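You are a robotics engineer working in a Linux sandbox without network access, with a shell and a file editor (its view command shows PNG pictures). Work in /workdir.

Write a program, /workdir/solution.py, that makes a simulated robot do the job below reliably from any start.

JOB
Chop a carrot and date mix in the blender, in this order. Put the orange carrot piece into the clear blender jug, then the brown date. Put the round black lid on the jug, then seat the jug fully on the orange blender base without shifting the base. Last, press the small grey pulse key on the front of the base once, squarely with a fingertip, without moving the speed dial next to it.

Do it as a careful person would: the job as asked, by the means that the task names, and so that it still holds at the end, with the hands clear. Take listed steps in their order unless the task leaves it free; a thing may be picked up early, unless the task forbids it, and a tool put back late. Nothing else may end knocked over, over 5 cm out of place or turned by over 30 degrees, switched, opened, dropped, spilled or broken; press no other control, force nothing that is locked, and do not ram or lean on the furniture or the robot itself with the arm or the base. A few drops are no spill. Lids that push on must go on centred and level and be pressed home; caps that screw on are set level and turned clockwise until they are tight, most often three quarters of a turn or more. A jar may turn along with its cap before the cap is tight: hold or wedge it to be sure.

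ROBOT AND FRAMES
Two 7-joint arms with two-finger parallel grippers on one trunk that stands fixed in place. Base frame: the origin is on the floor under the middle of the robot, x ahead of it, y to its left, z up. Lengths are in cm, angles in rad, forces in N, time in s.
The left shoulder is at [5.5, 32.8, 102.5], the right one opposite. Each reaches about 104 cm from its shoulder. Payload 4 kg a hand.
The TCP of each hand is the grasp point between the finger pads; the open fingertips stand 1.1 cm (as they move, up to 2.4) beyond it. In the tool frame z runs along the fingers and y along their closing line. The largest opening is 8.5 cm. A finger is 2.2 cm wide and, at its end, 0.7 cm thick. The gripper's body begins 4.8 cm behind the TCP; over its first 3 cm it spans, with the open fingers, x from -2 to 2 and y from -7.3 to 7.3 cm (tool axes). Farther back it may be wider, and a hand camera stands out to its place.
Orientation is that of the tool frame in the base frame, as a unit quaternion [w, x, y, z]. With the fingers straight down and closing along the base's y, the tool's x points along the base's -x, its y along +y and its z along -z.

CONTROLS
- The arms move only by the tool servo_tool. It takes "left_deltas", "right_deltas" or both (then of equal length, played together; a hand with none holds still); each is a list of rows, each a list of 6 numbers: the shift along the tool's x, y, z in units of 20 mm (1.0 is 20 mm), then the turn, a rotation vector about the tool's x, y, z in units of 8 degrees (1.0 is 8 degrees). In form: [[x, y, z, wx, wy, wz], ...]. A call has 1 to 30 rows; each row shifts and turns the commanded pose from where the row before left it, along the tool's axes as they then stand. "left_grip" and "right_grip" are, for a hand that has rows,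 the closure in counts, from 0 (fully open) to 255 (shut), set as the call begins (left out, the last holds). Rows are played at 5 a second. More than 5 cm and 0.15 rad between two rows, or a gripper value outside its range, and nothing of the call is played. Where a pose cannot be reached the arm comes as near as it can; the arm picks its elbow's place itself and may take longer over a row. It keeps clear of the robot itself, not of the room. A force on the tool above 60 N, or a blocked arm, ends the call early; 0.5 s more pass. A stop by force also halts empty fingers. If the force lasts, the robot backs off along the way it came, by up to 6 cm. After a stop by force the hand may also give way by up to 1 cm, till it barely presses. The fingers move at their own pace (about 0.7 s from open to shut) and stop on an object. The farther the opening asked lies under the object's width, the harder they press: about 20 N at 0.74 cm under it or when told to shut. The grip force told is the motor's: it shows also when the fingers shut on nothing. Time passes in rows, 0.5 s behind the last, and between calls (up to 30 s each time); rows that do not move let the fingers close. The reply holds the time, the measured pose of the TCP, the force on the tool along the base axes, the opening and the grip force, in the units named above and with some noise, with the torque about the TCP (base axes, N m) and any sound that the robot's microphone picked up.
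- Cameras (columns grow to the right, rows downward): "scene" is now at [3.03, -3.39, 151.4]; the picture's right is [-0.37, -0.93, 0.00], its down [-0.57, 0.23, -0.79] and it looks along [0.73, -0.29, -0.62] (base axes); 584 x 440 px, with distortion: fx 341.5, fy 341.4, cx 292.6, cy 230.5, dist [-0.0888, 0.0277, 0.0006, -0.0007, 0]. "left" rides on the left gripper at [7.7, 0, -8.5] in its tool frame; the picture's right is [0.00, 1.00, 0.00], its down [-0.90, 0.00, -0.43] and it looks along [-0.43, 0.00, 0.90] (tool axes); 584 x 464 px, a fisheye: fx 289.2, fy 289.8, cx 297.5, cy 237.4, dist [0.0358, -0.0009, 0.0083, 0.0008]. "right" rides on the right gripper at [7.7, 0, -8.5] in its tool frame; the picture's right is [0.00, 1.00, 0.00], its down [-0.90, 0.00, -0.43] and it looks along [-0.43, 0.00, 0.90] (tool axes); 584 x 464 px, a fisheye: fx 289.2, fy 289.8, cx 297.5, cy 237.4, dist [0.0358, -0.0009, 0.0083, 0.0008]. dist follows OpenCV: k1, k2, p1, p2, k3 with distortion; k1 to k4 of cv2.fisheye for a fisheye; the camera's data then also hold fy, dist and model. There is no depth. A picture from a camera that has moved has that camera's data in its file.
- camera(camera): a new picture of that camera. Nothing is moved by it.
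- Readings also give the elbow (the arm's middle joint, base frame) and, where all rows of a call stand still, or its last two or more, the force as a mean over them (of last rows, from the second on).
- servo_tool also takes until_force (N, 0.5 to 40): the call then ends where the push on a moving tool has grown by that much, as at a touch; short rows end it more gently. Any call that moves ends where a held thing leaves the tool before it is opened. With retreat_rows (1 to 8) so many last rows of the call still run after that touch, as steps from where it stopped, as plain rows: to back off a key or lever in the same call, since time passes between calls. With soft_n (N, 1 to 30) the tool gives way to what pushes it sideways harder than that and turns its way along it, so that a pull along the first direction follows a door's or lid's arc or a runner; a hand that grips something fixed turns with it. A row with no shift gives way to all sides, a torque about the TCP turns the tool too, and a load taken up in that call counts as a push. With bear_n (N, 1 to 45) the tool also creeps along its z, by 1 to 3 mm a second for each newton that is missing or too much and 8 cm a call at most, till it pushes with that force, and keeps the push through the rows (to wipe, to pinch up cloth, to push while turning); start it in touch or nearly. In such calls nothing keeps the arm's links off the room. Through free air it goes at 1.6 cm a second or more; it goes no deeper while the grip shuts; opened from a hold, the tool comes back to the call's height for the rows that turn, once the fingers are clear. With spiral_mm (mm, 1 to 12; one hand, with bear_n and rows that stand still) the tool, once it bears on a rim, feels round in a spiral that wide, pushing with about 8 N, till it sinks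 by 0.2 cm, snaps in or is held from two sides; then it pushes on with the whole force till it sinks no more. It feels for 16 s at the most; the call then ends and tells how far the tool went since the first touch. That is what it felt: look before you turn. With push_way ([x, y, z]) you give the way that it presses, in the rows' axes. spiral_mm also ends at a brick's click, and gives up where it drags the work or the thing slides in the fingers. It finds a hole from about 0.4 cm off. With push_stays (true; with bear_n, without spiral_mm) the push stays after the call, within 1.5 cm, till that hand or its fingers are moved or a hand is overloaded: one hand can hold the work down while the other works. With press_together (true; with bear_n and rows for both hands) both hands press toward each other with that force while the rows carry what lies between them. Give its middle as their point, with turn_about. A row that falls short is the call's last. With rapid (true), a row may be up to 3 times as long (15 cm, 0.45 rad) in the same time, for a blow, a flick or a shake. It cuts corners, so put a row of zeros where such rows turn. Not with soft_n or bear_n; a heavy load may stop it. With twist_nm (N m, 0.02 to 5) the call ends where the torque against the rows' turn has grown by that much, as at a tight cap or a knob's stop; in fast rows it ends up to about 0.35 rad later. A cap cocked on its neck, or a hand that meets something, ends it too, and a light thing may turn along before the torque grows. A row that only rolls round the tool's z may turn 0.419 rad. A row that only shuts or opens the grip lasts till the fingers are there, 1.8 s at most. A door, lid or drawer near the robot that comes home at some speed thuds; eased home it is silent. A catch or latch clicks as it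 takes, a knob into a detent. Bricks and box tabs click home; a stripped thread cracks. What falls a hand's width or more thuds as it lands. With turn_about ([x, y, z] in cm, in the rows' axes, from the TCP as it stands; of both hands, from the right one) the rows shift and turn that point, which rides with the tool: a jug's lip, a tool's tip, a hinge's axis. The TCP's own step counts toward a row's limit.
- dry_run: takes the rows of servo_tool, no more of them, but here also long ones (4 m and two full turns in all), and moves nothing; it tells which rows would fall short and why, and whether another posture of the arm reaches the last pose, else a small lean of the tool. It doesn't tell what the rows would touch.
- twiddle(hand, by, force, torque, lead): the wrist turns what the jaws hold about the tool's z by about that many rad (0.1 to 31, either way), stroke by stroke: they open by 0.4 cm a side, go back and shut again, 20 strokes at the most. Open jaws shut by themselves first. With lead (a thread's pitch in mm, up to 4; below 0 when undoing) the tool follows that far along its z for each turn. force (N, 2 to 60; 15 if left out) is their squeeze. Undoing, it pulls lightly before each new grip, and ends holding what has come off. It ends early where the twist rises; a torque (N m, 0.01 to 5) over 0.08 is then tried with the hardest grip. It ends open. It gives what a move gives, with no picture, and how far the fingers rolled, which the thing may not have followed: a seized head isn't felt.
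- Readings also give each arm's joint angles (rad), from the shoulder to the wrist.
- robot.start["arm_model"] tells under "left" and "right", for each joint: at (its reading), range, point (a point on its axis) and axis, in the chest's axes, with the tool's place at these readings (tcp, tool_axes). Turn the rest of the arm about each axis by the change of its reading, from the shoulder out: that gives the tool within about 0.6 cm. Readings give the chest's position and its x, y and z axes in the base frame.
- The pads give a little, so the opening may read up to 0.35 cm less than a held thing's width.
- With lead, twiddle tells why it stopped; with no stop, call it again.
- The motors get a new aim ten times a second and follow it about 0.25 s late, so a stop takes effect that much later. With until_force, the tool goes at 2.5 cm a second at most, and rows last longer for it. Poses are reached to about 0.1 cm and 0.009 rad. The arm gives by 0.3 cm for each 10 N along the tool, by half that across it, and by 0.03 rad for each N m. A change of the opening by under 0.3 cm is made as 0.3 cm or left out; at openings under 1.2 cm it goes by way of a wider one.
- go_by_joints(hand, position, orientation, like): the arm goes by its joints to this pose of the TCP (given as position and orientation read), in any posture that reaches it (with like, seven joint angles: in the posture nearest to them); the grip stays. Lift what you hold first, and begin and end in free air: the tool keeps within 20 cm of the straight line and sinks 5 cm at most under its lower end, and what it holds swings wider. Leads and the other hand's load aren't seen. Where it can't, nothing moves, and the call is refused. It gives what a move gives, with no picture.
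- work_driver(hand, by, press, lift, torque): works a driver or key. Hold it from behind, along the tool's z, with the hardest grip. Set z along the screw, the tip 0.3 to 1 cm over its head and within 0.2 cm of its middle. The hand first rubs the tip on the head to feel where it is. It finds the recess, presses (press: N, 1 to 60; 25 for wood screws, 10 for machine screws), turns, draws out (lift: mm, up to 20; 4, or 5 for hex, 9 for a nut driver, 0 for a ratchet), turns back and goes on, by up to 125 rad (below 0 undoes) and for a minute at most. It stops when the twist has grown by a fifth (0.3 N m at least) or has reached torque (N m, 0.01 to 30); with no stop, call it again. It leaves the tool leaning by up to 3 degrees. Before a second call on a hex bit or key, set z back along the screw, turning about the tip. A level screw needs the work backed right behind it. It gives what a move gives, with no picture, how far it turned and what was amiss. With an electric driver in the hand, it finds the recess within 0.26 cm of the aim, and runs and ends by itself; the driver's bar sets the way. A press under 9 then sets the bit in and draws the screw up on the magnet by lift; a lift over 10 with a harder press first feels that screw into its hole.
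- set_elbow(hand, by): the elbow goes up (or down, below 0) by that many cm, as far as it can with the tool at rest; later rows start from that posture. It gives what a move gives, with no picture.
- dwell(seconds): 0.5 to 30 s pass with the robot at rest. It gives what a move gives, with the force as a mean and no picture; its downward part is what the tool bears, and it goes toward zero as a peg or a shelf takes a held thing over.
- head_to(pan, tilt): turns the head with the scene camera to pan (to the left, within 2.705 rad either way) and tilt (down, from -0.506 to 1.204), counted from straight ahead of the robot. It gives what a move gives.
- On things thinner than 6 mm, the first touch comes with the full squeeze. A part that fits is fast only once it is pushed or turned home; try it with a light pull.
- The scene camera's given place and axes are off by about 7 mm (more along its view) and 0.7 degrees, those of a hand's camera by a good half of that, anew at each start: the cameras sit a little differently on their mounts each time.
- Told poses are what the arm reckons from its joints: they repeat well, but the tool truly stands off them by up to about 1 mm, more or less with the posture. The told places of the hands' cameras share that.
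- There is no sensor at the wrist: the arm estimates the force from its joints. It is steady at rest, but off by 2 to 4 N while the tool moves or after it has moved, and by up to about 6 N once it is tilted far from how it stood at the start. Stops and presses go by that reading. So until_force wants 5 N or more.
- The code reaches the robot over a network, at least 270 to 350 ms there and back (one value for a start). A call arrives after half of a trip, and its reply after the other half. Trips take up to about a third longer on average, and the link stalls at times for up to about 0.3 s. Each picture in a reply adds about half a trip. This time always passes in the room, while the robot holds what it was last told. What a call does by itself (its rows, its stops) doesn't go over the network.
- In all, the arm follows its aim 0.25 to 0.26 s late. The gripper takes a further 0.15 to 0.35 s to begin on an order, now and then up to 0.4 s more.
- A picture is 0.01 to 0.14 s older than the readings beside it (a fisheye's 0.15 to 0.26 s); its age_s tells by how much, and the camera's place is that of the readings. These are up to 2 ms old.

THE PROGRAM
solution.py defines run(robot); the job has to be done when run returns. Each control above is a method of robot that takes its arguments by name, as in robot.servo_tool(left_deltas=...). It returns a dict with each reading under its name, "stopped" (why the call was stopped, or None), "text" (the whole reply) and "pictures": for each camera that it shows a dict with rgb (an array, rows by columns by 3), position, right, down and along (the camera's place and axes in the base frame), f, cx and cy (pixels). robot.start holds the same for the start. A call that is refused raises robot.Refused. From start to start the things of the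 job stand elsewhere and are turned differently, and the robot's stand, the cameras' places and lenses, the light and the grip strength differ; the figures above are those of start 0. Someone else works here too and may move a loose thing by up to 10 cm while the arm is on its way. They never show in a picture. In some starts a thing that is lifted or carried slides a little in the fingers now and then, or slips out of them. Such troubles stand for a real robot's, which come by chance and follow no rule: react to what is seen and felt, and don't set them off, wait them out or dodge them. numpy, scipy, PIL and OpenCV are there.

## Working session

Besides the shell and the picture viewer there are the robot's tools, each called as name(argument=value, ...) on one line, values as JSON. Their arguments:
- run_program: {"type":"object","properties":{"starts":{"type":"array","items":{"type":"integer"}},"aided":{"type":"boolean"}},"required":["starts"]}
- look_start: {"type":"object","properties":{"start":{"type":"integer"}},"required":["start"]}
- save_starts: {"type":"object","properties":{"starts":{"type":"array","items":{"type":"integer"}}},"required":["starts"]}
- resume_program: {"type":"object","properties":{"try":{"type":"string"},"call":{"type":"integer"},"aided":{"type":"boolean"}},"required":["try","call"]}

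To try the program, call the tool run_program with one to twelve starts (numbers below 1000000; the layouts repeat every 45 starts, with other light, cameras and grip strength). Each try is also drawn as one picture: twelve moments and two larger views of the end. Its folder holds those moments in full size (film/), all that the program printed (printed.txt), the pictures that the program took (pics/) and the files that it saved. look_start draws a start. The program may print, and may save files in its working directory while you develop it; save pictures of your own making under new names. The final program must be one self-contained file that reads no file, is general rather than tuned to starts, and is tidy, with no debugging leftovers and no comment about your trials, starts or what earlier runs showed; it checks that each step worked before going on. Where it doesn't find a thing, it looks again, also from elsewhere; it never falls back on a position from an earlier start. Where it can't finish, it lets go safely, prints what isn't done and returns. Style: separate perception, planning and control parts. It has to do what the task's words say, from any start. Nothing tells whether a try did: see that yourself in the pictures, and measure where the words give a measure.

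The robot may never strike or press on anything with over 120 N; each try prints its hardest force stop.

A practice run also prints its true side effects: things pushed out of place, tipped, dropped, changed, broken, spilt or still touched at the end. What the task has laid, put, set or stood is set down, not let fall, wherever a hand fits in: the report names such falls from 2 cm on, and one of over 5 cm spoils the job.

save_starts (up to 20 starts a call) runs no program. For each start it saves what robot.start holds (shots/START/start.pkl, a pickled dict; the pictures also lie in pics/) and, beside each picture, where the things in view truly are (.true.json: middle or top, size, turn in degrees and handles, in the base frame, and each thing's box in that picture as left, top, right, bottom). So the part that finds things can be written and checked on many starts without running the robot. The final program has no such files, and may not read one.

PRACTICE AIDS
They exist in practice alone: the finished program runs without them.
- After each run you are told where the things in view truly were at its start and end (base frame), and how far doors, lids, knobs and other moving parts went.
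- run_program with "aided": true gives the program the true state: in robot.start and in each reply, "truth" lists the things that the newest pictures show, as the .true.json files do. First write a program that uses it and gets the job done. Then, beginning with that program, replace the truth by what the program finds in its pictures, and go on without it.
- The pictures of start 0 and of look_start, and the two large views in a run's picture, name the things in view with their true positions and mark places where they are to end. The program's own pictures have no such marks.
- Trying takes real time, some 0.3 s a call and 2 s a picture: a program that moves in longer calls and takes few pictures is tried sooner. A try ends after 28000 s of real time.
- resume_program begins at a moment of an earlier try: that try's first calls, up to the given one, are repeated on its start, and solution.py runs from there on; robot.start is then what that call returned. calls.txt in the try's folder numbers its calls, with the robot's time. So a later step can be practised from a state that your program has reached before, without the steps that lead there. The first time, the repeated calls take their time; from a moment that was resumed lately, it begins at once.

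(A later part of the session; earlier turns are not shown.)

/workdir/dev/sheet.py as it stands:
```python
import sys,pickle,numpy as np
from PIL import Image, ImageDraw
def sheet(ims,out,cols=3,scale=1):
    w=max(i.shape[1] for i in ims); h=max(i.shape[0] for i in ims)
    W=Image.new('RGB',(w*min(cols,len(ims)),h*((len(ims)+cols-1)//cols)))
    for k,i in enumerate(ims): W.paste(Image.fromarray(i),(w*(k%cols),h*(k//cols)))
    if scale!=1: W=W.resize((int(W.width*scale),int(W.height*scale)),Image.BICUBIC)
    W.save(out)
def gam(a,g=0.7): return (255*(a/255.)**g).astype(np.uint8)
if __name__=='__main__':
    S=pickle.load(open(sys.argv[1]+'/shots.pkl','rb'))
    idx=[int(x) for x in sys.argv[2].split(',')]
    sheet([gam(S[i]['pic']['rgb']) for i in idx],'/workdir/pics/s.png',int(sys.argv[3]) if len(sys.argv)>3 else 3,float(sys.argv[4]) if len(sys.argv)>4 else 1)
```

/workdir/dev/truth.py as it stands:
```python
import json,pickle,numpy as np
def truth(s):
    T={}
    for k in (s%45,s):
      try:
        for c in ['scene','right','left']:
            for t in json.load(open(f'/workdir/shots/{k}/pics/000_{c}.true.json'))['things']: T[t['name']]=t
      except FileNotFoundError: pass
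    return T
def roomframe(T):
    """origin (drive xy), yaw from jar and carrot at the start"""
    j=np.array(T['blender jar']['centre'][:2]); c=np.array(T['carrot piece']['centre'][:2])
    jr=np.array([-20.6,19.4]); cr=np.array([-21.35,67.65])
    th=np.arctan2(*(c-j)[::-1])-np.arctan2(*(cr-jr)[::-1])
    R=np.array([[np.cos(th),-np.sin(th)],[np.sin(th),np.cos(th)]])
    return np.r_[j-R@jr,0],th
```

```bash
cd /workdir && cat src/c2_errands.py src/d_control.py
```

```text
# ======================================================================================
# Planning: the ways in which each thing can be taken and put down
# ======================================================================================

HOOK_OPENING = 1.8
FAR_HALTS, NEAR_HALTS = [(14, 2), (11, 8), (8, 14)], [(6.5, 0)]


@dataclass(eq=False)
class Errand:
    """The options for a step, the fingers' opening in it, and the margins of the things that it comes close to."""
    options: list
    opening: float = None
    margins: dict = field(default_factory=dict)
    keep_clear: list = field(default_factory=list)


@dataclass(eq=False)
class Load:
    """A held thing: its pose in the tool frame, where it was taken from, and the opening that it keeps up."""
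    name: str
    grip: Pose
    home: Pose
    width: float = 0.0

    def balls(self):
        if self.name in PIECES:
            length, radius, _ = PIECES[self.name]
            balls = [(side * (length - radius), 0, radius, radius) for side in (-1, 0, 1)]
        else:
            balls = [(*place[:2], 2.2, 2.0) for place in np.vstack([6.4 * ROUND[::3], 3.4 * ROUND[::6], UP])]
        if self.name == "jug":
            balls = [(x, y, z + LID_ON_JUG.p[2], r) for x, y, z, r in balls[:16:2]] + [(0, 0, 6, 5.7), (0, 0, 15, 6.6)]
        balls = np.array(balls, float)
        return np.column_stack([self.grip.at(balls[:, :3]), balls[:, 3]])


def both_ways(*angles):
    """Angles given in degrees, each with both signs."""
    return np.unique(np.outer(angles, [1, -1])) * DEG


def all_round(step):
    return np.arange(0, 360, step) * DEG


def reach_down(axes, middle, floor, openings):
    """The tool pose with these axes that has a point between its pads and no finger corner below a floor."""
    corners = [(x, side * (opening / 2 + 0.7), fingertip(opening))
               for x in (-1.1, 1.1) for side in (-1, 1) for opening in openings]
    pose = Pose(middle + 0.9 * axes[2, 0] * axes[:, 0], axes)
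    return pose.back((pose.at(corners)[:, 2].min() - floor) / axes[2, 2])


def first_lookout(chain, tool, gaze, swing):
    """Raise a hand from its start pose, so that its camera faces where the head looks."""
    wrist = tool.at(chain.wrist)
    wrist = 41 * heading(bearing(wrist) + np.clip(wrap(gaze - bearing(wrist)) / 2, -0.2, 0.2)) + wrist[2] * UP
    poses = [tool_pose(wrist, gaze + swing, pitch * DEG, roll).back(chain.wrist[2])
             for pitch in (40, 50) for roll in (0, np.pi)]
    return Errand([Option([pose], 0.1 * tool.angle_to(pose) - 0.05 * (pose.p - tool.p)[2]) for pose in poses])


def lookouts(spot, pitches, distance=34):
    """Poses from which a hand's camera has a spot in free view."""
    sighted = np.array([7.7, 0, -8.5]) + distance * unit([-0.25, 0, 1])
    return Errand([Option([tool_pose(spot, yaw, pitch * DEG, roll) @ Pose(-sighted)], 0.005 * abs(pitch - pitches[0]))
                   for yaw in all_round(30) for pitch in pitches for roll in (0, np.pi)], FULL_OPENING)


def rests(chain, tool, keep_clear):
    """Poses in front of its own shoulder in which an arm can wait."""
    poses = [tool_pose(chain.shoulder + radius * heading(yaw) + rise * UP, yaw, pitch * DEG, roll).back(chain.wrist[2])
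             for yaw in both_ways(0, 25, 50, 75, 100) for radius, rise in ((22, 48), (32, 42), (28, 56))
             for pitch in (90, 60) for roll in all_round(90)]
    return Errand([Option([pose], 0.005 * norm(pose.p - tool.p) + 0.1 * pose.angle_to(tool)) for pose in poses],
                  keep_clear=keep_clear)


def piece_grasps(name, piece):
    """Hover, take and lift, best from straight above and across the piece's length."""
    _, radius, height = PIECES[name]
    opening, options = 2 * radius + 3.4, []
    for askew, flip, lean, sideways in product(both_ways(0, 20, 40, 65), (0, np.pi), both_ways(0, 12, 24, 36),
                                               both_ways(0, 10)):
        axes = tool_pose(piece.p, piece.yaw + askew + flip, np.pi / 2 - lean).R @ turn([sideways, 0, 0])
        grasp = reach_down(axes, piece.p + height * UP, COUNTER + 0.3, (opening, 2 * radius))
        cost = (askew / 0.7) ** 2 + ((lean / 0.55) ** 2 + (sideways / 0.3) ** 2) / radius
        options.append(Option([grasp.back(8), grasp, grasp.shifted(6 * UP)], cost))
    return Errand(options, opening, {name: 0})


def piece_releases(jug):
    """Hover over the jug, then reach into its mouth as deep as the hand fits."""
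    options = []
    for yaw, lean, depth in product(all_round(30), both_ways(0, 15, 30, 45, 57), (3.5, 2, 0)):
        low = tool_pose(jug.at(UP * (JUG_WALL[1][1] - depth)) - lean * heading(yaw), yaw, np.pi / 2 - lean)
        options.append(Option([low.shifted(UP * (depth + 7.5)), low], 0.15 * (3.5 - depth) + 0.7 * lean ** 2))
    return Errand(options, None, {"jug": 1.2, "handle": 1.2})


def lid_entry(seated):
    """The lid's way into the jug's mouth: its near edge first, which centres it, and then level."""
    ahead = seated.R[:, 0]
    tilted = seated.turned(-10 * DEG * seated.R[:, 1], seated.at([-6.9, 0, LID_DISC[1]]))
    return [tilted.shifted(0.9 * ahead + 2.5 * UP), tilted.shifted(0.9 * ahead + 0.6 * UP),
            tilted.shifted(-0.1 * ahead + 0.3 * UP), seated.shifted(0.3 * UP)]


def lid_way(jug, home, yaw):
    """The lid's poses from a halt beside the jug, where it does not hide the jug from the hand, to its seat."""
    seated = Pose.upright(jug.at(LID_ON_JUG.p), yaw)
    over = seated.shifted(6 * UP)
    return [over.shifted(30 * unit((home.p - jug.p) * [1, 1, 0])), over] + lid_entry(seated)


def lid_grasps(lid, jug, home):
    """Hover, take the knob and lift, in such a way that the lid can then be put on."""
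    options = []
    for yaw, pitch, swing in product(all_round(20), (80, 70, 60, 50), both_ways(0, 30)):
        grasp = reach_down(lid.R @ tool_pose(lid.p, yaw - lid.yaw, pitch * DEG).R, lid.at(4.4 * UP), lid.p[2] + 3.55,
                           [2 * KNOB_RADIUS])
        in_lid = Pose.upright(lid.p, yaw).inverse() @ grasp
        way = [pose @ in_lid for pose in lid_way(jug, home, yaw + swing)]
        options.append(Option([grasp.back(8), grasp, grasp.shifted(5 * UP)] + way, 0.01 * (80 - pitch) + 0.2 * abs(swing)))
    return Errand(options, FULL_OPENING, {"lid": 0, "jug": 1.0})


def lid_placings(jug, load, home):
    in_lid = load.grip.inverse()
    return Errand([Option([pose @ in_lid for pose in lid_way(jug, home, yaw)]) for yaw in all_round(15)],
                  None, {"jug": 0, "handle": 0})


def jug_ways(jug, base):
    """The jug's poses up, across in front of the base and down onto it, and the cost of each such way."""
    seat = base.at(JUG_ON_BASE.p)
    over = seat + 4.5 * UP
    raised = np.r_[jug.p[:2], over[2]]
    for swing, bulge in product(both_ways(0, 15, 30, 50, 75), (0.2, 0.05)):
        middle = (raised + over) / 2 - bulge * norm(over - raised) * base.R[:, 0]
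        yield ([Pose.upright(place, jug.yaw + share * swing)
                for place, share in ((raised, 0), (middle, 0.5), (over, 1), (seat, 1))], 0.3 * abs(swing) + 0.2 - bulge)


def hooks(jug, base, halts):
    """Pass both fingers through the handle, one over the other, such that the jug can then be seated.

    The hand first halts at one of the given distances back and up."""
    options = []
    for side, angle, (back, up), (way, cost) in product((1, -1), (90, 82, 98, 74), halts, jug_ways(jug, base)):
        hook = tool_pose((8.1, side * 0.8, 16.1), side * angle * DEG, -4 * DEG, side * 95 * DEG)
        inside, *carried = (pose @ hook for pose in [jug] + way)
        options.append(Option([inside.back(back).shifted(up * UP), inside.back(6), inside, *carried, carried[-1].back(10)],
                              cost + ((angle - 90) / 20) ** 2 + 0.02 * up))
    return Errand(options, HOOK_OPENING, {"jug": 0, "handle": 0})


def jug_carries(tool, load, base):
    in_jug = load.grip.inverse()
    options = []
    for way, cost in jug_ways(tool @ load.grip, base):
        carried = [pose @ in_jug for pose in way]
        options.append(Option([tool] + carried, cost))
    return Errand(options, None, {"base": 0})


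def jug_turnings(jug, by):
    """Pinch the handle and lead it round the standing jug."""
    options = []
    for angle, pitch in product(both_ways(0, 20, 40), (10, 25, 40, 55)):
        pinch = jug @ tool_pose((JUG_HANDLE[3][0], 0, 17), np.pi + angle, pitch * DEG).back(1.0)
        arc = [pinch.turned(UP * by * share, jug.p) for share in (0, 0.25, 0.5, 0.75, 1)]
        if abs(angle) + pitch * DEG < 70 * DEG:
            options.append(Option([pinch.back(8)] + arc + [arc[-1].back(8)], angle ** 2 + 0.004 * pitch))
    return Errand(options, 4.0, {"jug": 0.5, "handle": 0})


def key_presses(base, distance):
    """Halt at a distance before the key, then touch it with the shut fingers, as squarely as there is room for."""
    options = []
    for yaw, pitch, roll in product(both_ways(0, 4, 8, 13, 20), np.array([0, 5, 10, 16]) * DEG, both_ways(0, 90)):
        touch = base @ tool_pose(KEY_FACE, yaw, pitch, roll).back(fingertip(0))
        options.append(Option([touch.shifted(-distance * base.R[:, 0]), touch], (np.hypot(yaw, pitch) / 0.22) ** 2))
    return Errand(options, 0.0, {"base": 0})


# ======================================================================================
# Control
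# ======================================================================================

FAST, CAREFUL, SLOW = 3.0, 1.5, 0.5
TOUCH = 8.0


class Arm:
    """One arm with its gripper, what it holds, and the poses that lead it out of a tight place."""

    def __init__(self, machine, side):
        self.machine, self.side = machine, side
        self.chain = Chain(machine.readings, side)
        self.load = None
        self.way_out = []

    def reading(self, name):
        return np.array(self.machine.readings[f"{self.side}_{name}"], float)

    @property
    def pose(self):
        return Pose(self.reading("position"), Rotation.from_quat(np.roll(self.reading("orientation"), -1)).as_matrix())

    @property
    def q(self):
        return self.reading("joint angles")

    @property
    def opening(self):
        return float(self.reading("gripper_width"))

    @property
    def force(self):
        return self.reading("ft_force")

    def hand(self, opening=None):
        """Balls that cover the hand and its load."""
        balls = hand_balls(self.opening if opening is None else opening)
        return balls if self.load is None else np.vstack([balls, self.load.balls()])

    def servo(self, poses, still=1, **more):
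        """Play one row for each pose, and then some rows at rest."""
        steps = [start.inverse() @ end for start, end in zip([self.pose] + poses, poses)]
        rows = [np.r_[step.p / 2, turn_vector(step.R) / (8 * DEG)].tolist() for step in steps] + [[0.0] * 6] * still
        reply = self.machine.call("servo_tool", **{f"{self.side}_deltas": rows}, **more)
        self.check_hold()
        return reply

    def check_hold(self):
        if self.load is not None and self.opening < 0.4 * self.load.width:
            raise Slipped(f"the {self.load.name} slipped out of the fingers")

    def set_opening(self, opening):
        counts = int(round(255 * (1 - np.clip(opening / FULL_OPENING, 0, 1))))
        self.servo([], still=7, **{f"{self.side}_grip": counts})

    def move(self, poses, step=FAST, until_force=None):
        """Pass poses in straight lines, by rows of that length. Tells whether a touch ended the move."""
        guard = {} if until_force is None else {"until_force": until_force}
        stalls = 0
        while stalls < 3:
            way = [pose for start, end in zip([self.pose] + poses, poses) for pose in start.steps_to(end, step, step / 25)]
            stopped = self.servo(way[:29], **guard)["stopped"] or ""
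            if "as much as was asked" in stopped:
                return True
            if "blocked" in stopped or "force" in stopped:
                raise Trouble(f"the {self.side} arm met something")
            reached = int(np.argmin([self.pose.gap_to(pose, 10) - 0.02 * i for i, pose in enumerate(way[:29])]))
            if len(way) <= 29 and self.pose.gap_to(way[-1], 10) < 0.35 + 0.2 * stalls:
                return False
            stalls += reached < 10
            poses = way[min(reached + 1, len(way) - 1):]
        raise Trouble(f"the {self.side} arm does not get to its aim")

    def swing(self, q, splits=2):
        """Go by the joints to a posture. Tells whether the arm is then in it."""
        goal = self.chain.pose(q)
        try:
            reply = self.machine.call("go_by_joints", hand=self.side, position=goal.p.tolist(), like=q.tolist(),
                                      orientation=np.roll(Rotation.from_matrix(goal.R).as_quat(), 1).tolist())
        except self.machine.robot.Refused:
            return splits > 0 and self.swing((self.q + q) / 2, splits - 1) and self.swing(q, splits - 1)
        self.check_hold()
        if reply["stopped"]:
            raise Trouble(f"the {self.side} arm was stopped on its way")
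        return np.abs(self.q - q).max() < 0.3


class Machine:
    """The robot with its newest readings, and its moves through the free room."""

    def __init__(self, robot, kitchen):
        self.robot, self.kitchen = robot, kitchen
        self.readings = dict(robot.start)
        self.arms = [Arm(self, side) for side in SIDES]

    def call(self, control, **arguments):
        reply = getattr(self.robot, control)(**arguments)
        self.readings.update(reply)
        return reply

    def picture(self, camera):
        return self.call("camera", camera=camera)["pictures"][camera]

    def face(self, spot):
        sight = spot - self.robot.start["pictures"]["scene"]["position"][2] * UP
        self.call("head_to", pan=float(bearing(sight)), tilt=float(np.arctan2(-sight[2], norm(sight[:2]))))

    def other(self, arm):
        return self.arms[arm is self.arms[0]]

    def planner(self, arm, errand, alone=False):
        other = self.other(arm)
        fixed = [Rod(other.chain.shoulder, other.chain.shoulder - 30 * UP, 7.0)]
        fixed += [] if alone else arm_obstacles(other.chain, other.q)
        return ArmPlanner(arm.chain, arm.q, arm.hand(errand.opening), fixed + self.kitchen.obstacles({}),
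                          fixed + self.kitchen.obstacles(errand.margins) + errand.keep_clear)

    def best_arm(self, errands, arms=None):
        """The cost of the errands for the arm that suits them best, that arm and its plans."""
        best = np.inf, None, []
        for arm, extra in zip(arms or self.arms, (0, 0.3)):
            plans = []
            for errand in errands:
                if extra + sum(plan.cost for plan in plans) + 0.4 < best[0]:
                    plans += self.planner(arm, errand, alone=True).plans(errand.options)[:1]
            cost = extra + sum(plan.cost for plan in plans)
            if len(plans) == len(errands) and cost < best[0]:
                best = cost, arm, plans
        return best

    def assign(self, errands, arms=None):
        """Choose the arm for the errands, and take the other one out of its way."""
        _, arm, plans = self.best_arm(errands, arms)
        if arm is None:
            raise OutOfReach("neither arm finds room for it")
        other = self.other(arm)
        self.arms = [arm, other]
        postures = np.vstack([plan.postures[::-4] for plan in plans] + [plan.postures[0] for plan in plans])
        swept = [solid for q in postures for solid in arm_obstacles(arm.chain, q)]
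        rest = rests(other.chain, other.pose, [Group(swept, 8.0)])
        if self.planner(other, rest).gaps(other.q, rest.keep_clear)[0, 0] < 0.6:
            self.travel(other, rest)
        return arm

    def travel(self, arm, errand, joint_cost=0.5):
        """Take an arm to the beginning of the best option, and give that option's poses."""
        if errand.opening is not None and errand.opening < arm.opening - 0.3:
            arm.set_opening(errand.opening)
        for routes in range(5):
            planner = self.planner(arm, errand)
            plan, route = planner.first_passable(planner.plans(errand.options, joint_cost + routes + (arm.load is not None)))
            if plan is None:
                break
            if route is None:
                arm.move(plan.lead, FAST if arm.load is None else CAREFUL)
                if errand.opening is not None and errand.opening > arm.opening + 0.3:
                    arm.set_opening(errand.opening)
                return plan.option.poses
            all(arm.swing(q) for q in route)
        raise OutOfReach(f"the {arm.side} arm finds no free way")
```

```bash
cd /workdir && cat src/e_job.py; cat dev/rec.py dev/build.sh dev/ed.py
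```

```text
# ======================================================================================
# The job: looking for things and closing in on them
# ======================================================================================

class Scout:
    """Moves the head and the hands to see things."""

    def __init__(self, machine, eyes):
        self.machine, self.eyes, self.kitchen = machine, eyes, machine.kitchen

    def view(self, camera):
        return self.eyes.view(camera, self.machine.picture(camera), self.machine.arms)

    def look(self, camera, name, anywhere=False):
        """Note where the things in a new picture are, and give the match of the named one."""
        view = self.view(camera)
        return {other: self.kitchen.spot(other, view, anywhere and other == name, other == name)
                for other in self.kitchen.loose}[name]

    def first_views(self):
        """Sets of views for as long as the room is unknown: from the start, then with a hand raised."""
        start = self.machine.robot.start
        yield [self.eyes.view(camera, picture, self.machine.arms) for camera, picture in start["pictures"].items()]
        gaze = start["head pan, tilt"][0]
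        arms = sorted(self.machine.arms, key=lambda arm: abs(wrap(bearing(arm.pose.p) - gaze)))
        for swing, arm in product((0, -35 * DEG, 35 * DEG), arms):
            with suppress(OutOfReach):
                self.machine.travel(arm, first_lookout(arm.chain, arm.pose, gaze, swing))
            self.machine.face(80 * heading(gaze + swing) + COUNTER * UP)
            yield [self.view("scene"), self.view(arm.side)]

    def survey(self):
        """Find the blender's base, and with it the counter and what else shows on it."""
        seen = []
        for views in self.first_views():
            seen += views
            if any([self.kitchen.spot("base", view) for view in views]):
                sightings = [(name, view, self.kitchen.spot(name, view, wanted=False))
                             for name, view in product(self.kitchen.loose, seen[::-1])]
                self.eyes.align_head([sighting for sighting in sightings if sighting[2]])
                return self.machine.face(self.kitchen.frame.at([-14, 35, 10]))
        raise Trouble("the blender was not found")

    def sightings(self, name, whole=False):
        """Yields whenever the kitchen has a likely place for a thing: its last one, then after ever wider looks."""
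        def knows():
            return name in self.kitchen.things and (self.kitchen.handle_seen or not whole)

        if knows():
            yield
        free = [arm for arm in self.machine.arms if arm.load is None]
        if self.look("scene", name, anywhere=True) and knows():
            yield
        spots = [self.kitchen.frame.at([-14, y, 3]) for y in (65, 35, 90, 5)]
        if name in self.kitchen.things:
            last = self.kitchen.things[name].p
            spots = [last + (10 if name in ("jug", "base") else 0) * UP] + sorted(spots, key=lambda spot: norm(spot - last))
        for pitches, spot in product(((70, 50), (30, 15)), spots):
            errand = lookouts(spot, pitches)
            with suppress(OutOfReach):
                arm = self.machine.assign([errand], free)
                self.machine.travel(arm, errand)
                if any(self.look(camera, name, spot is not spots[0] or name not in self.kitchen.things) and knows()
                       for camera in (arm.side, "scene")):
                    yield

    def locate(self, name, whole=False):
        for _ in self.sightings(name, whole):
            return self.kitchen.things[name]
        raise Trouble(f"the {name} was not found")

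    def close_in(self, name, stages, arms=None, later=(), whole=False):
        """Bring a hand up to a thing in stages, each ending when a look shows the thing where it was planned for.

        A stage makes an errand of the thing's pose. Gives the arm and the last stage's poses, set right by that look."""
        for _ in islice(self.sightings(name, whole), 3):
            arm, stage, thing = None, 0, self.kitchen.things[name]
            for _ in range(8):
                errand = stages[stage](thing)
                arm, joint_cost = (arm, 2.0) if arm else (self.machine.assign([errand, *later], arms), 0.5)
                poses = self.machine.travel(arm, errand, joint_cost)
                match = self.look(arm.side, name)
                if match is None or (whole and not match.whole):
                    break
                change, miss = match.pose @ thing.inverse(), match.pose.gap_to(thing, 4)
                thing = self.kitchen.things[name] = match.pose
                if miss < 1.2 and stage == len(stages) - 1:
                    return arm, [change @ pose for pose in poses]
                arm, stage = (arm, min(stage + 1, len(stages) - 1)) if miss < 4 else (None, 0)
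        raise Trouble(f"the {name} was not found")


# ======================================================================================
# The job: its steps
# ======================================================================================

class Cook:
    """Does the steps of the job; each one checks its outcome and raises Trouble if it has not worked."""

    def __init__(self, robot):
        self.kitchen = Kitchen()
        self.machine = Machine(robot, self.kitchen)
        self.scout = Scout(self.machine, Eyes(robot.start["pictures"]))
        self.things = self.kitchen.things
        self.lid_home = None
        self.lid_press = 12.0
        self.key_touched = False

    def attempt(self, step, tries):
        """Do a step, and do it again from a safe state if it fails."""
        for left in reversed(range(tries)):
            try:
                return step()
            except (Trouble, self.machine.robot.Refused) as trouble:
                print(f"Trouble: {trouble}.")
                self.make_safe()
                if not left:
                    raise

    def make_safe(self):
        """Put back what is held, and take the hands out of tight places."""
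        for arm in self.machine.arms:
            for action in (self.back_out, self.put_back):
                try:
                    action(arm)
                except Slipped:
                    self.note_loss(arm)
                except (Trouble, self.machine.robot.Refused) as trouble:
                    print(f"Trouble: {trouble}.")

    def back_out(self, arm):
        way, arm.way_out = arm.way_out, []
        if way:
            arm.move(way, CAREFUL)

    def note_loss(self, arm):
        load, arm.load = arm.load, None
        self.kitchen.expect(load.name, Pose(np.r_[arm.pose.p[:2], COUNTER]))

    def put_back(self, arm):
        load = arm.load
        if load is None:
            return
        arm.check_hold()
        down = load.home @ load.grip.inverse()
        if load.name == "jug":
            arm.move([down.shifted(UP * max(arm.pose.p[2] - down.p[2], 2)), down.shifted(2 * UP)], CAREFUL)
        else:
            self.machine.travel(arm, Errand([Option([down.shifted(5 * UP)])]))
        arm.move([down.shifted(-0.2 * UP)], SLOW, 1.5 * TOUCH)
        self.let_go(arm, HOOK_OPENING if load.name == "jug" else arm.opening + 2, [down.back(10)])
        self.kitchen.expect(load.name, load.home)

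    def let_go(self, arm, opening, way_out):
        arm.load, arm.way_out = None, way_out
        arm.set_opening(opening)
        self.back_out(arm)

    def pinch(self, arm, name, poses, widths):
        """Go down on a thing, shut the fingers on it and lift it."""
        hover, grasp, lifted = poses[:3]
        arm.way_out, opening = [hover], arm.opening
        if arm.move([grasp.back(5), grasp], SLOW, TOUCH):
            if norm(arm.pose.p - grasp.p) > 0.6:
                raise Trouble(f"a finger met something on the way to the {name}")
            arm.move([arm.pose.shifted(0.6 * UP)], SLOW)
        arm.set_opening(0)
        if not widths[0] < arm.opening < widths[1]:
            arm.set_opening(opening)
            raise Trouble(f"the fingers missed the {name}")
        home = self.kitchen.take_away(name)
        if name == "lid":
            home = home.turned(home.R[:, 2] * (bearing(grasp.R[:, 0]) - home.yaw), home.p)
        grip = arm.pose.inverse() @ home
        arm.load, arm.way_out = Load(name, Pose(grip.p * [1, 0, 1], grip.R), home, arm.opening), [lifted]
        self.back_out(arm)

    def put_in(self, name):
        """Put the carrot or the date into the jug."""
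        length, radius, _ = PIECES[name]
        later = [piece_releases(self.scout.locate("jug"))]
        arm, poses = self.scout.close_in(name, [partial(piece_grasps, name)], later=later)
        self.pinch(arm, name, poses, (1.2 * radius, 2 * length + 1))
        _, (hover, low) = self.scout.close_in("jug", [piece_releases], [arm])
        arm.way_out = [hover]
        if arm.move([hover.shifted(-2 * UP), low], SLOW, TOUCH):
            raise Trouble("the hand met the jug")
        self.let_go(arm, arm.opening + 1.5, [hover])
        self.scout.look(arm.side, "jug")

    def put_lid_on(self):
        jug = self.scout.locate("jug")
        self.lid_home = self.lid_home or self.scout.locate("lid")
        arm, poses = self.scout.close_in("lid", [lambda lid: lid_grasps(lid, jug, self.lid_home)])
        self.pinch(arm, "lid", poses, (2 * KNOB_RADIUS - 0.8, 2 * KNOB_RADIUS + 0.6))
        _, (_, over, *_) = self.scout.close_in("jug", [lambda jug: lid_placings(jug, arm.load, self.lid_home)], [arm])
        arm.move([over], CAREFUL)
        seated = Pose.upright(self.things["jug"].at(LID_ON_JUG.p), (over @ arm.load.grip).yaw)
        self.regrip(arm, find_held_lid)
        entry = [pose @ arm.load.grip.inverse() for pose in lid_entry(seated) + [seated]]
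        arm.way_out = [entry[0], over]
        arm.move(entry[:1], SLOW)
        if arm.move(entry[1:-1], SLOW / 2, TOUCH):
            raise Trouble("the lid met the jug's rim")
        arm.move([entry[-1].shifted(-2 * UP)], SLOW / 4, self.lid_press)
        self.let_go(arm, FULL_OPENING, [arm.pose.back(8)])
        self.check_lid(seated)

    def regrip(self, arm, finder):
        """See how the held thing now lies in the hand."""
        view = self.scout.view(arm.side)
        match = finder(view, arm.pose @ arm.load.grip)
        if match is None or match.pose.tilt > 12 * DEG:
            raise Trouble(f"the {arm.load.name} does not lie right in the hand")
        arm.load.grip = arm.pose.inverse() @ match.pose
        return view

    def check_lid(self, seated):
        self.kitchen.lidded = True

    def present_handle(self):
        """Turn the standing jug till a hand can carry it by its handle."""
        def cost(by):
            return self.machine.best_arm([hooks(jug.turned(UP * by, jug.p), self.things["base"], FAR_HALTS)])[0]

        for _ in range(4):
            jug = self.scout.locate("jug", whole=True)
            costs = {0: cost(0) - 0.7}
            for by in sorted(both_ways(25, 45, 65, 90, 130, 170), key=abs):
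                if min(costs.values()) > 1.3 + 0.3 * abs(by):
                    costs[by] = cost(by) + 0.3 * abs(by)
            by = np.clip(min(costs, key=costs.get), -65 * DEG, 65 * DEG)
            if by == 0:
                return
            arm, (halt, pinch, *arc, away) = self.scout.close_in("jug", [lambda jug: jug_turnings(jug, by)], whole=True)
            arm.way_out = [halt]
            if arm.move([pinch.back(5), pinch], SLOW, TOUCH):
                raise Trouble("a finger met the jug")
            arm.set_opening(0)
            try:
                if arm.opening < HANDLE_RADIUS:
                    raise Trouble("the fingers missed the jug's handle")
                arm.move(arc, SLOW)
            finally:
                self.let_go(arm, 4.0, [arm.pose.back(8)])
            self.kitchen.expect("jug", self.things["jug"].turned(UP * by, self.things["jug"].p))
            self.scout.look(arm.side, "jug")

    def hook_jug(self):
        """Pass the fingers through the handle, spread them and lift the jug a little."""
        stages = [lambda jug, halts=halts: hooks(jug, self.things["base"], halts) for halts in (FAR_HALTS, NEAR_HALTS)]
        arm, (_, before, inside, *_) = self.scout.close_in("jug", stages, whole=True)
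        arm.way_out = [before]
        if arm.move([inside.back(5), inside], SLOW, TOUCH):
            raise Trouble("a finger met the jug")
        home = self.kitchen.take_away("jug")
        arm.load, arm.way_out = Load("jug", inside.inverse() @ home.shifted(-0.3 * UP), home), []
        arm.set_opening(FULL_OPENING)
        arm.move([inside.shifted(2.0 * UP)], SLOW / 2)
        self.kitchen.spot("base", self.regrip(arm, find_hooked_jug))
        if (arm.pose @ arm.load.grip).p[2] < home.p[2] + 0.7:
            raise Trouble("the jug does not hang on the fingers")
        return arm

    def seat_jug(self):
        self.present_handle()
        arm = self.hook_jug()
        errand = jug_carries(arm.pose, arm.load, self.things["base"])
        plans = self.machine.planner(arm, errand).plans(errand.options, joint_cost=np.inf)
        if not plans:
            raise OutOfReach("there is no free way for the jug")
        _, raised, middle, over, _ = plans[0].option.poses
        arm.move([raised, middle, over], CAREFUL)
        arm.way_out = [over, middle, raised]
        seat = Pose.upright(self.things["base"].at(JUG_ON_BASE.p), (over @ arm.load.grip).yaw)
        for _ in range(2):
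            self.regrip(arm, find_hooked_jug)
            arm.move([seat.shifted(2.5 * UP) @ arm.load.grip.inverse()], SLOW)
        down = seat.shifted(-0.3 * UP) @ arm.load.grip.inverse()
        arm.move([down], SLOW / 2, 1.7 * TOUCH)
        self.regrip(arm, find_hooked_jug)
        self.let_go(arm, HOOK_OPENING, [arm.pose.back(10)])
        self.kitchen.expect("jug", seat)
        self.scout.look(arm.side, "jug")

    def pulse(self):
        """Press the key: in small steps, since the base slides easily, and only till it clicks."""
        stages = [partial(key_presses, distance=distance) for distance in (7, 2.5)]
        arm, (halt, touch) = self.scout.close_in("base", stages)
        inward = self.things["base"].R[:, 0]
        arm.way_out = [halt, touch.shifted(-7 * inward)]
        arm.move([touch.shifted(-1.2 * inward), touch.shifted(-0.45 * inward)], SLOW / 2)
        arm.servo([], still=3)
        free = arm.force
        while (arm.pose.p - touch.p) @ inward < 0.9 and (free - arm.force) @ inward < TOUCH:
            if "click" in arm.servo([arm.pose.shifted(0.12 * inward)], still=2)["text"]:
                here = arm.pose
                arm.servo([here.shifted(depth * inward) for depth in (0.1, 0.1, 0.1, -0.4, -1.2)])
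                return self.back_out(arm)
        raise Trouble("the key did not click")


def run(robot):
    cook = Cook(robot)
    steps = [("find the blender", cook.scout.survey, 1),
             ("put the carrot into the jug", partial(cook.put_in, "carrot"), 5),
             ("put the date into the jug", partial(cook.put_in, "date"), 5),
             ("put the lid on", cook.put_lid_on, 5),
             ("seat the jug on the base", cook.seat_jug, 4),
             ("press the pulse key", cook.pulse, 3)]
    for number, (_, step, tries) in enumerate(steps):
        try:
            cook.attempt(step, tries)
        except (Trouble, robot.Refused):
            print("Not done: " + "; ".join(what for what, _, _ in steps[number:]) + ".")
            return
    print("Done.")


# ---------------- dev recorder
import pickle as _pk, time as _tm, builtins as _bi, io as _io
np.set_printoptions(precision=2, suppress=True, linewidth=200)
_run = run
class _R: pass
_S = _R(); _S.T = {}; _S.fresh = {}; _S.shots = []; _S.t = 0; _S.step = ''; _S.cook = None; _S.log = open('log.txt', 'w')
def _log(*a):
    _bi.print('%5.0f' % _S.t, *a, file=_S.log, flush=True)
def print(*a):
    _bi.print(*a); _log('PRINT', *a)
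def _loc(p):
    F = _S.cook and _S.cook.kitchen.frame
    return np.round(F.local(p) if F else np.array(p), 1)
def _true(name, T):
    n = {'base': 'blender drive', 'jug': 'blender jar', 'lid': 'blender lid', 'carrot': 'carrot piece', 'date': 'date'}[name]
    if n not in T: return None
    t = T[n]; c = np.array(t['centre'] if 'centre' in t else t['top'], float); y = t['yaw'] * DEG
    if name == 'jug':
        y += np.pi / 2
        if 'blender beater' in T: return np.array(T['blender beater']['centre']), UP * 3.1, y, t['tilt']
        return c, np.array([2.3, 0, 12.55]), y, t['tilt']
    if name == 'base': return c, UP * 16.6, y + np.pi / 2, 0
    return c, UP * {'lid': 2.6, 'carrot': 1.4, 'date': .9}[name], y + {'lid': 0, 'carrot': 79, 'date': -4}[name] * DEG, t['tilt']
def _err(name, m, T):
    if m is None: return 'none'
    s = 's%.2f n%d%s' % (m.support, m.seen, '' if m.whole else ' nohandle'); t = _true(name, T)
    if t is None: return s + ' at %s yaw %d tilt %.1f' % (_loc(m.pose.p), m.pose.yaw / DEG, m.pose.tilt / DEG)
    dy = wrap(m.pose.yaw - t[2]) / DEG
    if name in PIECES: dy = (dy + 90) % 180 - 90
    return s + ' err %s' % (m.pose.at(t[1]) - t[0]) + (' %.0fdeg' % dy if name != 'lid' else '') + (' tilt %.1f/%d' % (m.pose.tilt / DEG, t[3]) if m.pose.tilt > 1e-4 else '')
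class _Proxy:
    def __init__(s, r): s.r = r; s.start = r.start; s.Refused = r.Refused; s.note(r.start)
    def note(s, rep):
        _S.t = rep.get('time', _S.t)
        if rep.get('truth') is not None and rep.get('pictures'):
            _S.fresh = {t['name']: t for t in rep['truth']}; _S.T.update(_S.fresh)
    def __getattr__(s, name):
        def f(**a):
            try: rep = getattr(s.r, name)(**a)
            except s.Refused as e: _log('REFUSED', name, str(e)[:200], np.array(a.get('like', []))); raise
            s.note(rep)
            h = a.get('hand') or ('left' if 'left_deltas' in a else 'right' if 'right_deltas' in a else None)
            if h:
                extra = [l[:130] for l in rep['text'].split('\n') if not l.startswith(('left_', 'right_', 'chest', 'head', 'time', 'left joints', 'right joints'))]
                what = 'JOINTS err %.2f q %s' % (np.abs(np.array(rep[h + '_joint angles']) - a['like']).max(), np.array(a['like'])) if 'like' in a else 'servo %d %s' % (len(a.get(h + '_deltas', [])), ' '.join('%s=%s' % (k[-5:], v) for k, v in a.items() if 'deltas' not in k))
                _log('  ', h[0].upper(), what, _loc(rep[h + '_position']), 'F', np.array(rep[h + '_ft_force']), 'w', rep[h + '_gripper_width'], *(['!!'] + extra if extra else []))
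            return rep
        return f
_v = Eyes.view
def _view(self, camera, picture, arms):
    v = _v(self, camera, picture, arms); v.number = len(_S.shots); v.T = _S.fresh; v.name = camera; K = _S.cook.kitchen
    P = lambda p: None if p is None else (p.p, p.R)
    pic = dict(picture); pic['rgb'] = cv2.imencode('.png', picture['rgb'])[1]
    _S.shots.append(dict(cam=camera, pic=pic, camera=P(v.camera), white=np.median(self.whites[camera], 0), blockers=np.array(v.blockers), T=_S.fresh, allT=dict(_S.T), step=_S.step, t=_S.t,
        things={k: P(p) for k, p in K.things.items()}, frame=P(K.frame), lidded=K.lidded, loose=list(K.loose), tools={a.side: P(a.pose) for a in arms}, w={a.side: a.opening for a in arms},
        loads={a.side: a.load and (a.load.name, P(a.load.grip)) for a in arms}))
    _log('PIC', v.number, camera, 'eye', _loc(v.eye))
    return v
Eyes.view = _view
_f = Kitchen.find
def _find(self, name, view, *a, **k):
    m = _f(self, name, view, *a, **k)
    t = _true(name, view.T)
    if m is not None or (t is not None and view.sees(t[0])): _log('      see', view.number, view.name[0], name, _err(name, m, view.T))
    return m
Kitchen.find = _find
def _wrap(fn, name):
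    def g(view, *a, **k):
        m = fn(view, *a, **k); _log('      HELD', view.number, fn.__name__, _err(name, m, view.T)); return m
    return g
find_held_lid = _wrap(find_held_lid, 'lid'); find_hooked_jug = _wrap(find_hooked_jug, 'jug')
_fp = ArmPlanner.first_passable
def _first(self, plans):
    p, r = _fp(self, plans)
    if p is None: _log('NOPLAN', len(plans)); return p, r
    F = _S.cook.kitchen.frame; R = (F.R.T if F else np.eye(3)) @ p.option.poses[0].R
    _log('plan', 'LR'[int(self.chain.shoulder[1] < 0)], 'cost %.2f (%.2f)' % (p.cost, p.option.cost), 'lead', p.lead and len(p.lead), 'route', r and len(r), 'yaw %d pitch %d' % (bearing(R[:, 2]) / DEG, -np.arcsin(R[2, 2].clip(-1, 1)) / DEG), p.postures[0])
    return p, r
ArmPlanner.first_passable = _first
_a = Cook.attempt
def _att(self, step, tries):
    _S.cook = self; _S.step = getattr(step, '__name__', None) or step.args[0]; _log('=== STEP', _S.step); return _a(self, step, tries)
Cook.attempt = _att
def run(robot):
    t0 = _tm.time()
    try: _run(_Proxy(robot))
    finally:
        _pk.dump(_S.shots, open('shots.pkl', 'wb')); print('t %d real %d cpu %d pics %d' % (_S.t, _tm.time() - t0, _tm.process_time(), len(_S.shots)))
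cd /workdir; if [ "$1" = final ]; then cat src/*.py > solution.py; else cat src/*.py dev/rec.py $1 > solution.py; fi; python -c "import ast;ast.parse(open('/workdir/solution.py').read())"; wc -l solution.py
def sub(p,*pairs):
    p=p if p[0]=='/' else '/workdir/src/'+p; s=open(p).read()
    for a,b in zip(pairs[::2],pairs[1::2]):
        assert s.count(a)==1,(p,a,s.count(a)); s=s.replace(a,b)
    open(p,'w').write(s)
def block(p,start,end,new):
    p='/workdir/src/'+p; s=open(p).read(); assert s.count(start)==1,(start,s.count(start)); a=s.index(start); b=s.index(end,a+1) if end else len(s)
    open(p,'w').write(s[:a]+new+s[b:])
```

```bash
cd /workdir && cat dev/lib.py dev/mock.py dev/mock_more.py; cat runs/017_start1/log.txt | head -60
```

```text
import glob,pickle,json,sys,os
for _f in sorted(glob.glob('/workdir/src/*.py')): exec(compile(open(_f).read(),_f,'exec'))
from sheet import sheet,gam
from truth import truth,roomframe
np.set_printoptions(precision=2,suppress=True,linewidth=170)
def st(k): return pickle.load(open(f'/workdir/shots/{k}/start.pkl','rb'))
STARTS=list(range(45))+[45,47,71,90,116]
def tp(state,h):
    w,x,y,z=state[h+'_orientation']; return Pose(np.array(state[h+'_position'],float),Rotation.from_quat([x,y,z,w]).as_matrix())
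def u8(v,g=.6): return gam(np.clip(v.rgb,0,255),g).copy()
def draw(v,items,k=2,crop=None,g=.6,size=None):
    """items: (outline,pose[,colour])"""
    P=[]
    for it in items:
        e=it[0](it[1].local(v.eye)); p,n,s=e.pictured(v,it[1]); P.append((p[s],it[2] if len(it)>2 else (0,255,0)))
    im=u8(v,g); o=np.zeros(2)
    if crop is not None:
        if np.isscalar(crop):
            a=np.vstack([p for p,_ in P]) if sum(len(p) for p,_ in P) else np.array([[0,0],[580,460]]); c=(a.min(0)+a.max(0))/2; r=(a.max(0)-a.min(0)).max()/2+crop; crop=(c[0]-r,c[1]-r,c[0]+r,c[1]+r)
        o=np.array(crop[:2],float); wh=np.array(crop[2:])-o
    else: wh=np.array(im.shape[1::-1])
    if size: k=size/wh.max()
    im=cv2.warpAffine(im,np.array([[k,0,-k*o[0]],[0,k,-k*o[1]]],float),tuple(np.round(wh*k).astype(int)),flags=cv2.INTER_CUBIC)
    for p,c in P:
        for u in (p-o)*k: cv2.circle(im,(int(u[0]*16),int(u[1]*16)),16,c,-1,cv2.LINE_AA,4)
    return im
ERR0={'right':Pose(np.array([-.11,-.035,-.4]),turn(np.array([-.5,.1,-.33])/100)),'left':Pose(np.array([.46,.48,.28]),turn(np.array([-.38,.15,.46])/100)),'scene':Pose(np.zeros(3))}
def shots(r): return pickle.load(open(glob.glob(f'/workdir/runs/{r}_*')[0]+'/shots.pkl','rb'))
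def view0(s): return View(s['pic'],told_camera(s['pic'])@ERR0[s['cam']])
def circ(r,h,n=60):
    a=np.arange(n)*2*np.pi/n; E=Edges(heading(a)*r+UP*h,heading(a+np.pi/2),heading(a)); return lambda eye:E
def TP_(T,name):
    t=T[name]; c=np.array(t['centre'] if 'centre' in t else t['top'],float); y=t['yaw']*DEG
    if name=='blender jar': y+=np.pi/2; return Pose.upright(c-2.3*heading(y)-UP*12.55,y)
    if name=='blender drive': return Pose.upright(c-UP*16.6,y+np.pi/2)
    return Pose.upright(c-UP*{'blender lid':2.6,'carrot piece':1.4,'date':.9}[name],y)

class Shot:
    def __init__(s,d):
        s.__dict__.update(d); P=lambda x: None if x is None else Pose(*x)
        s.things={k:P(v) for k,v in d['things'].items()}; s.tools={k:P(v) for k,v in d['tools'].items()}; s.frame=P(d['frame']); s.camera=P(d['camera'])
    @property
    def picture(s): return dict(s.pic,rgb=cv2.imdecode(s.pic['rgb'],1))
    @property
    def view(s): return View(s.picture,s.camera,s.white,s.blockers)
    @property
    def kitchen(s):
        K=Kitchen(); s.frame and K.lay_out(s.frame); K.things=dict(s.things); K.lidded=s.lidded; return K
    def true(s,n):
        T=s.allT
        if n=='jug' and 'blender beater' in s.T: return Pose.upright(np.array(T['blender beater']['centre'])-3.1*UP,(T['blender jar']['yaw']+90)*DEG)
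        return TP_(T,{'base':'blender drive','jug':'blender jar','lid':'blender lid','carrot':'carrot piece','date':'date'}[n])
def rec(r): return [Shot(d) for d in shots('%03d'%int(r))]
"""Kinematic mock: python mock.py start [start...]; perfect perception. env MOVE=name: displace that thing."""
import sys,time
sys.path.insert(0,'/workdir/dev')
import lib
from lib import *
NAMES={'base':'blender drive','jug':'blender jar','lid':'blender lid','carrot':'carrot piece','date':'date'}
V=int(os.environ.get('V',0))
class Mock:
    class Refused(Exception): pass
    def __init__(s,k,rng):
        s.start=st(k%45); T=truth(k%45); o,th=roomframe(T); s.F=F=Pose.upright(o+UP*84.9,th)
        s.T={'base':F,'jug':F@Pose.upright([-19,21,0],-135*DEG),'carrot':F@Pose.upright([-21.3,67.6,0],80*DEG),'lid':Pose.upright(TP_(T,'blender lid').p),'date':TP_(T,'date')}
        for n in os.environ.get('MOVE','').split():
            for _ in range(1000):
                P=s.T[n].shifted(heading(rng.uniform(0,7))*rng.uniform(5,10)); l=F.local(P.p); r={'jug':7.5,'lid':8,'base':11}.get(n,2.5)
                K=Kitchen(); K.lay_out(F); K.things={m:v for m,v in s.T.items() if m!=n}
                if l[0]>-27+r*.6 and min(o.distance(P.p+6*UP*(n!='x')*.3) for o in K.zones[2:]+[x for _,x in K.solids()])>r: break
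            s.T[n]=P if n=='lid' else P.turned(UP*rng.uniform(-.35,.35),P.p); print(' moved',n,l[:2],round((s.T[n].yaw-F.yaw)/DEG))
        s.ch={h:Chain(s.start,h) for h in SIDES}; s.q={h:np.array(s.start[h+'_joint angles']) for h in SIDES}; s.w={h:8.5 for h in SIDES}
        s.K=Kitchen(); s.K.lay_out(F); s.gap=(99,''); s.n={'servo':0,'joints':0,'pics':0}; s.t=0; s.step=''; s.q0=dict(s.q); s.held=None
    def check(s,h,q):
        if np.abs(q-s.q0[h]).max()<.05: return
        c,r=s.ch[h].balls(q,hand_balls(s.w[h]))
        for i,z in enumerate(s.K.zones[2:]):
            g=(z.distance(c)-r).min()
            if g<s.gap[0]: s.gap=(round(float(g),1),h,i,s.step)
    def reply(s,text=''):
        r={'stopped':None,'text':text}
        for h in SIDES:
            P=s.ch[h].pose(s.q[h]); r.update({h+'_position':P.p,h+'_orientation':np.roll(Rotation.from_matrix(P.R).as_quat(),1),h+'_joint angles':s.q[h],h+'_gripper_width':s.w[h],h+'_ft_force':np.zeros(3)})
        return r
    def servo_tool(s,**a):
        h='left' if 'left_deltas' in a else 'right'; P=s.ch[h].pose(s.q[h]); s.n['servo']+=1; assert len(a[h+'_deltas'])<=30
        if h+'_grip' in a:
            s.w[h]=8.5*(1-a[h+'_grip']/255)
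            if s.w[h]==0:
                for n,w in(('carrot',2.8),('date',1.8),('lid',5.7)):
                    if n in s.cook.kitchen.loose and norm(s.T[n].p+UP*(5 if n=='lid' else 2)-P.p)<2.8: s.w[h]=w
                if norm(s.T['jug'].at([10.6,0,17])-P.p)<2: s.w[h]=1.5
        for r in a[h+'_deltas']:
            r=np.array(r); assert norm(r[:3])*2<5 and norm(r[3:])*8*DEG<.15
            P=P@Pose(r[:3]*2,turn(r[3:]*8*DEG)); s.q[h]=s.ch[h].reach(s.q[h][None],P.p[None],P.R[None],5)[0][0]; s.check(h,s.q[h]); s.t+=.2
        s.t+=.9
        k=s.T['base'].local(P.at([0,0,2.45]))-KEY_FACE
        return s.reply('heard: click' if .25<k[0]<1 and norm(k[1:])<1 else '')
    def dwell(s,**a): return s.reply()
    def go_by_joints(s,hand,position,orientation,like):
        q=np.array(like); s.n['joints']+=1; s.t+=np.abs(q-s.q[hand]).max()/.35+1
        for t in np.linspace(0,1,20): s.check(hand,s.q[hand]+t*(q-s.q[hand]))
        s.q[hand]=q; return s.reply()
    def head_to(s,**a): return s.reply()
    def camera(s,camera): s.n['pics']+=1; return {'pictures':{camera:None}}
class FV:
    def __init__(s,c,arms):
        s.c=c; s.first=False
        if c=='scene': s.eye=np.array([3,0,151.])
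        else: P=[a for a in arms if a.side==c][0].pose; s.eye=P.at([7.7,0,-8.5]); s.ax=P.R@[-.43,0,.9]
def view(self,c,pic,arms): v=FV(c,arms); v.first=pic is not None; return v
Eyes.view=view
def find(self,name,v,anywhere):
    if v.first and os.environ.get('BLIND'): return None
    if name!='base' and self.frame is None: return None
    P=M.T[name]
    if v.c=='scene': return Match(P.shifted(RANDOM.normal(0,.6,3)*[1,1,0]),1,100)
    return Match(P,1,100) if unit(P.p+UP*{'jug':12,'base':10}.get(name,0)-v.eye)@v.ax>.55 else None
Kitchen.find=find
_e=Kitchen.expect
def expect(self,name,pose): _e(self,name,pose); M.T[name]=self.things[name]
Kitchen.expect=expect
lib.find_held_lid=lib.find_hooked_jug=lambda v,g,*a: Match(g,1,100)
exec(open('/workdir/dev/mock_more.py').read())
_fp=ArmPlanner.first_passable
def fp(self,plans):
    p,r=_fp(self,plans)
    if p is not None:
        M.worst[M.step]=max(M.worst.get(M.step,0),round(float(p.cost),1)); R=M.F.R.T@p.option.poses[0].R
        if V: print('  ',M.step,'LR'[int(self.chain.shoulder[1]<0)],'cost %.2f (%.2f)'%(p.cost,p.option.cost),'lead',p.lead and len(p.lead),'route',r and len(r),M.F.local(p.option.poses[0].p).round(),'yaw %d pitch %d'%(bearing(R[:,2])/DEG,-np.arcsin(R[2,2].clip(-1,1))/DEG),p.postures[0],'%.0fs'%(time.process_time()-t0))
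    elif V: print('   no plan',len(plans))
    return p,r
ArmPlanner.first_passable=fp
_a=Cook.attempt
def att(self,step,tries):
    M.cook=self; M.step=getattr(step,'__name__',None) or step.args[0]; _a(self,step,tries); M.arms+=self.machine.arms[0].side[0]
Cook.attempt=att
for k in map(int,sys.argv[1:]):
    M=Mock(k,np.random.default_rng(k)); M.worst={}; M.arms=''; t0=time.process_time(); print(k,round(M.F.yaw/DEG),end=' ')
    run(M); print('    ',M.arms,M.n,'t %d cpu %d'%(M.t,time.process_time()-t0),'gap',M.gap,list(M.worst.values()),flush=True)
    0 === STEP survey
    0 PIC 0 scene eye [  3.   -3.3 151.4]
    0 PIC 1 right eye [ 29.9 -33.7 120.9]
    0 PIC 2 left eye [ 30.2  33.5 121.5]
    0 plan R cost -0.23 (-0.28) lead 1 route None yaw -21 pitch 50 [-0.92  0.11 -1.41  1.57  0.68  1.12  2.14]
    3    R servo 8  [ 53.5 -28.6 120.2] F [ 2.  -0.1 -2.1] w 8.51
    4 PIC 3 scene eye [  2.9  -3.3 151.1]
    4 PIC 4 right eye [ 43.4 -24.8 121.4]
    4       see 3 s base s0.98 n167 err [ 0.55 -3.19  0.77] -1deg
    4       see 4 r base s0.87 n160 err [-0.04 -0.15 -0.25] -0deg
    4       see 0 s jug s0.68 n88 err [ 0.9  -2.9   0.13] -83deg
    4       see 1 r jug s0.83 n94 err [-0.03 -0.02 -0.26] 1deg
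    4       see 3 s jug s0.75 n158 err [ 0.67 -2.76  0.38] 1deg
    4       see 4 r jug s0.65 n164 err [-0.08  0.08 -0.05] 0deg
    4       see 0 s lid s0.82 n48 err [ 1.11 -2.43  0.06]
    4       see 1 r lid s0.78 n37 err [-0.28 -0.01 -0.06]
    4       see 2 l lid s0.85 n48 err [-0.07  0.03 -0.08]
    4       see 3 s lid s0.79 n48 err [ 1.09 -2.43  0.06]
    4       see 4 r lid s0.96 n26 err [-0.29 -0.05 -0.03]
    4       see 0 s carrot s0.98 n1006 err [ 1.   -2.11  0.  ] -2deg
    4       see 1 r carrot s0.75 n899 err [-0.25  0.2   0.  ] 3deg
    4       see 2 l carrot s0.97 n1176 err [-0.22 -0.1   0.  ] -3deg
    4       see 3 s carrot s0.97 n1020 err [ 0.95 -2.1   0.  ] -2deg
    4       see 0 s date s0.49 n24 err [ 1.35 -2.15  0.  ] 2deg
    4       see 1 r date s0.53 n24 err [-0.08 -0.05  0.  ] -9deg
    4       see 3 s date s0.50 n24 err [ 1.4  -2.19  0.  ] 2deg
   10 === STEP carrot
   14    R servo 7 _grip=63 [-27.7  42.6  35.2] F [ 1.9  0.2 -1.5] w 6.44
   14 plan R cost 0.42 (0.10) lead 1 route None yaw 77 pitch 77 [ 0.04  0.86 -0.88  1.13  0.54  1.22  0.44]
   19    R servo 16  [-23.7  68.7  10.7] F [ 2.1  0.1 -0.2] w 6.44
   19 PIC 5 right eye [-22.6  74.2  20. ]
   19       see 5 r lid none
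   19       see 5 r carrot s0.97 n724 err [-0.18 -0.14 -0.  ] -3deg
   19       see 5 r date s0.44 n24 err [-0.02 -0.    0.  ] -8deg
   24    R servo 18 force=8.0 [-23.2  70.2   2.8] F [2.3 1.1 0.3] w 6.44
   27    R servo 7 _grip=255 [-23.2  70.2   2.8] F [2.1 1.  0.4] w 2.79
   29    R servo 6  [-23.2  70.2   8.8] F [ 0.1 -0.9 -1. ] w 2.79
   29 plan R cost 1.40 (0.05) lead 1 route None yaw 35 pitch 75 [-0.77  0.59 -0.9   0.84  0.32  1.66  0.6 ]
   38    R servo 30  [-21.   31.7  28.3] F [-0.4  1.7 -1.3] w 2.79
   40    R servo 8  [-20.5  23.8  32.4] F [ 0.1  0.1 -0.8] w 2.79
   40 PIC 6 right eye [-16.4  26.9  42. ]
   40       see 6 r base s0.62 n169 err [-0.09  0.07  0.04] 0deg
   40       see 6 r jug none
   40       see 6 r lid s0.75 n48 err [-0.09 -0.1  -0.08]
   40       see 6 r date s0.36 n24 err [ 0.29 -0.71  0.  ] -26deg
   40 PIC 7 scene eye [-80.9  61.2  66.8]
   40       see 7 s base s0.92 n165 err [-0.01 -2.8   0.93] -1deg
   40       see 7 s jug s0.78 n161 err [ 0.38 -2.66  0.41] 1deg
   40       see 7 s lid s0.81 n48 err [ 0.81 -2.45  0.05]
   40       see 7 s date s0.51 n24 err [ 1.06 -2.23  0.  ] 4deg
   40 plan R cost 0.14 (0.05) lead 1 route None yaw 5 pitch 75 [-0.71  0.49 -0.76  0.96  0.32  1.54  0.08]
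   46    R servo 10  [-20.4  23.9  32.4] F [ 0.9 -1.1 -0.3] w 2.79
   46 PIC 8 right eye [-15.4  24.5  42. ]
   46       see 8 r base s0.57 n168 err [-0.04 -0.09 -0.21] 0deg
   46       see 8 r jug none
   46       see 8 r lid s0.77 n48 err [-0.13 -0.22 -0.05]
   46       see 8 r date s0.36 n24 err [ 14.62 -11.28   0.  ] -48deg
   46 plan R cost 0.19 (0.15) lead 1 route None yaw -19 pitch 59 [-1.12  0.   -0.66  1.11 -0.01  1.51  0.02]
   50    R servo 15  [-33.9  19.   46.8] F [ 1.6 -0.2 -0.8] w 2.79
   50 plan L cost 0.37 (0.10) lead 1 route None yaw -54 pitch 50 [ 0.84  0.87 -0.52  0.51  0.43  1.11 -0.04]
```

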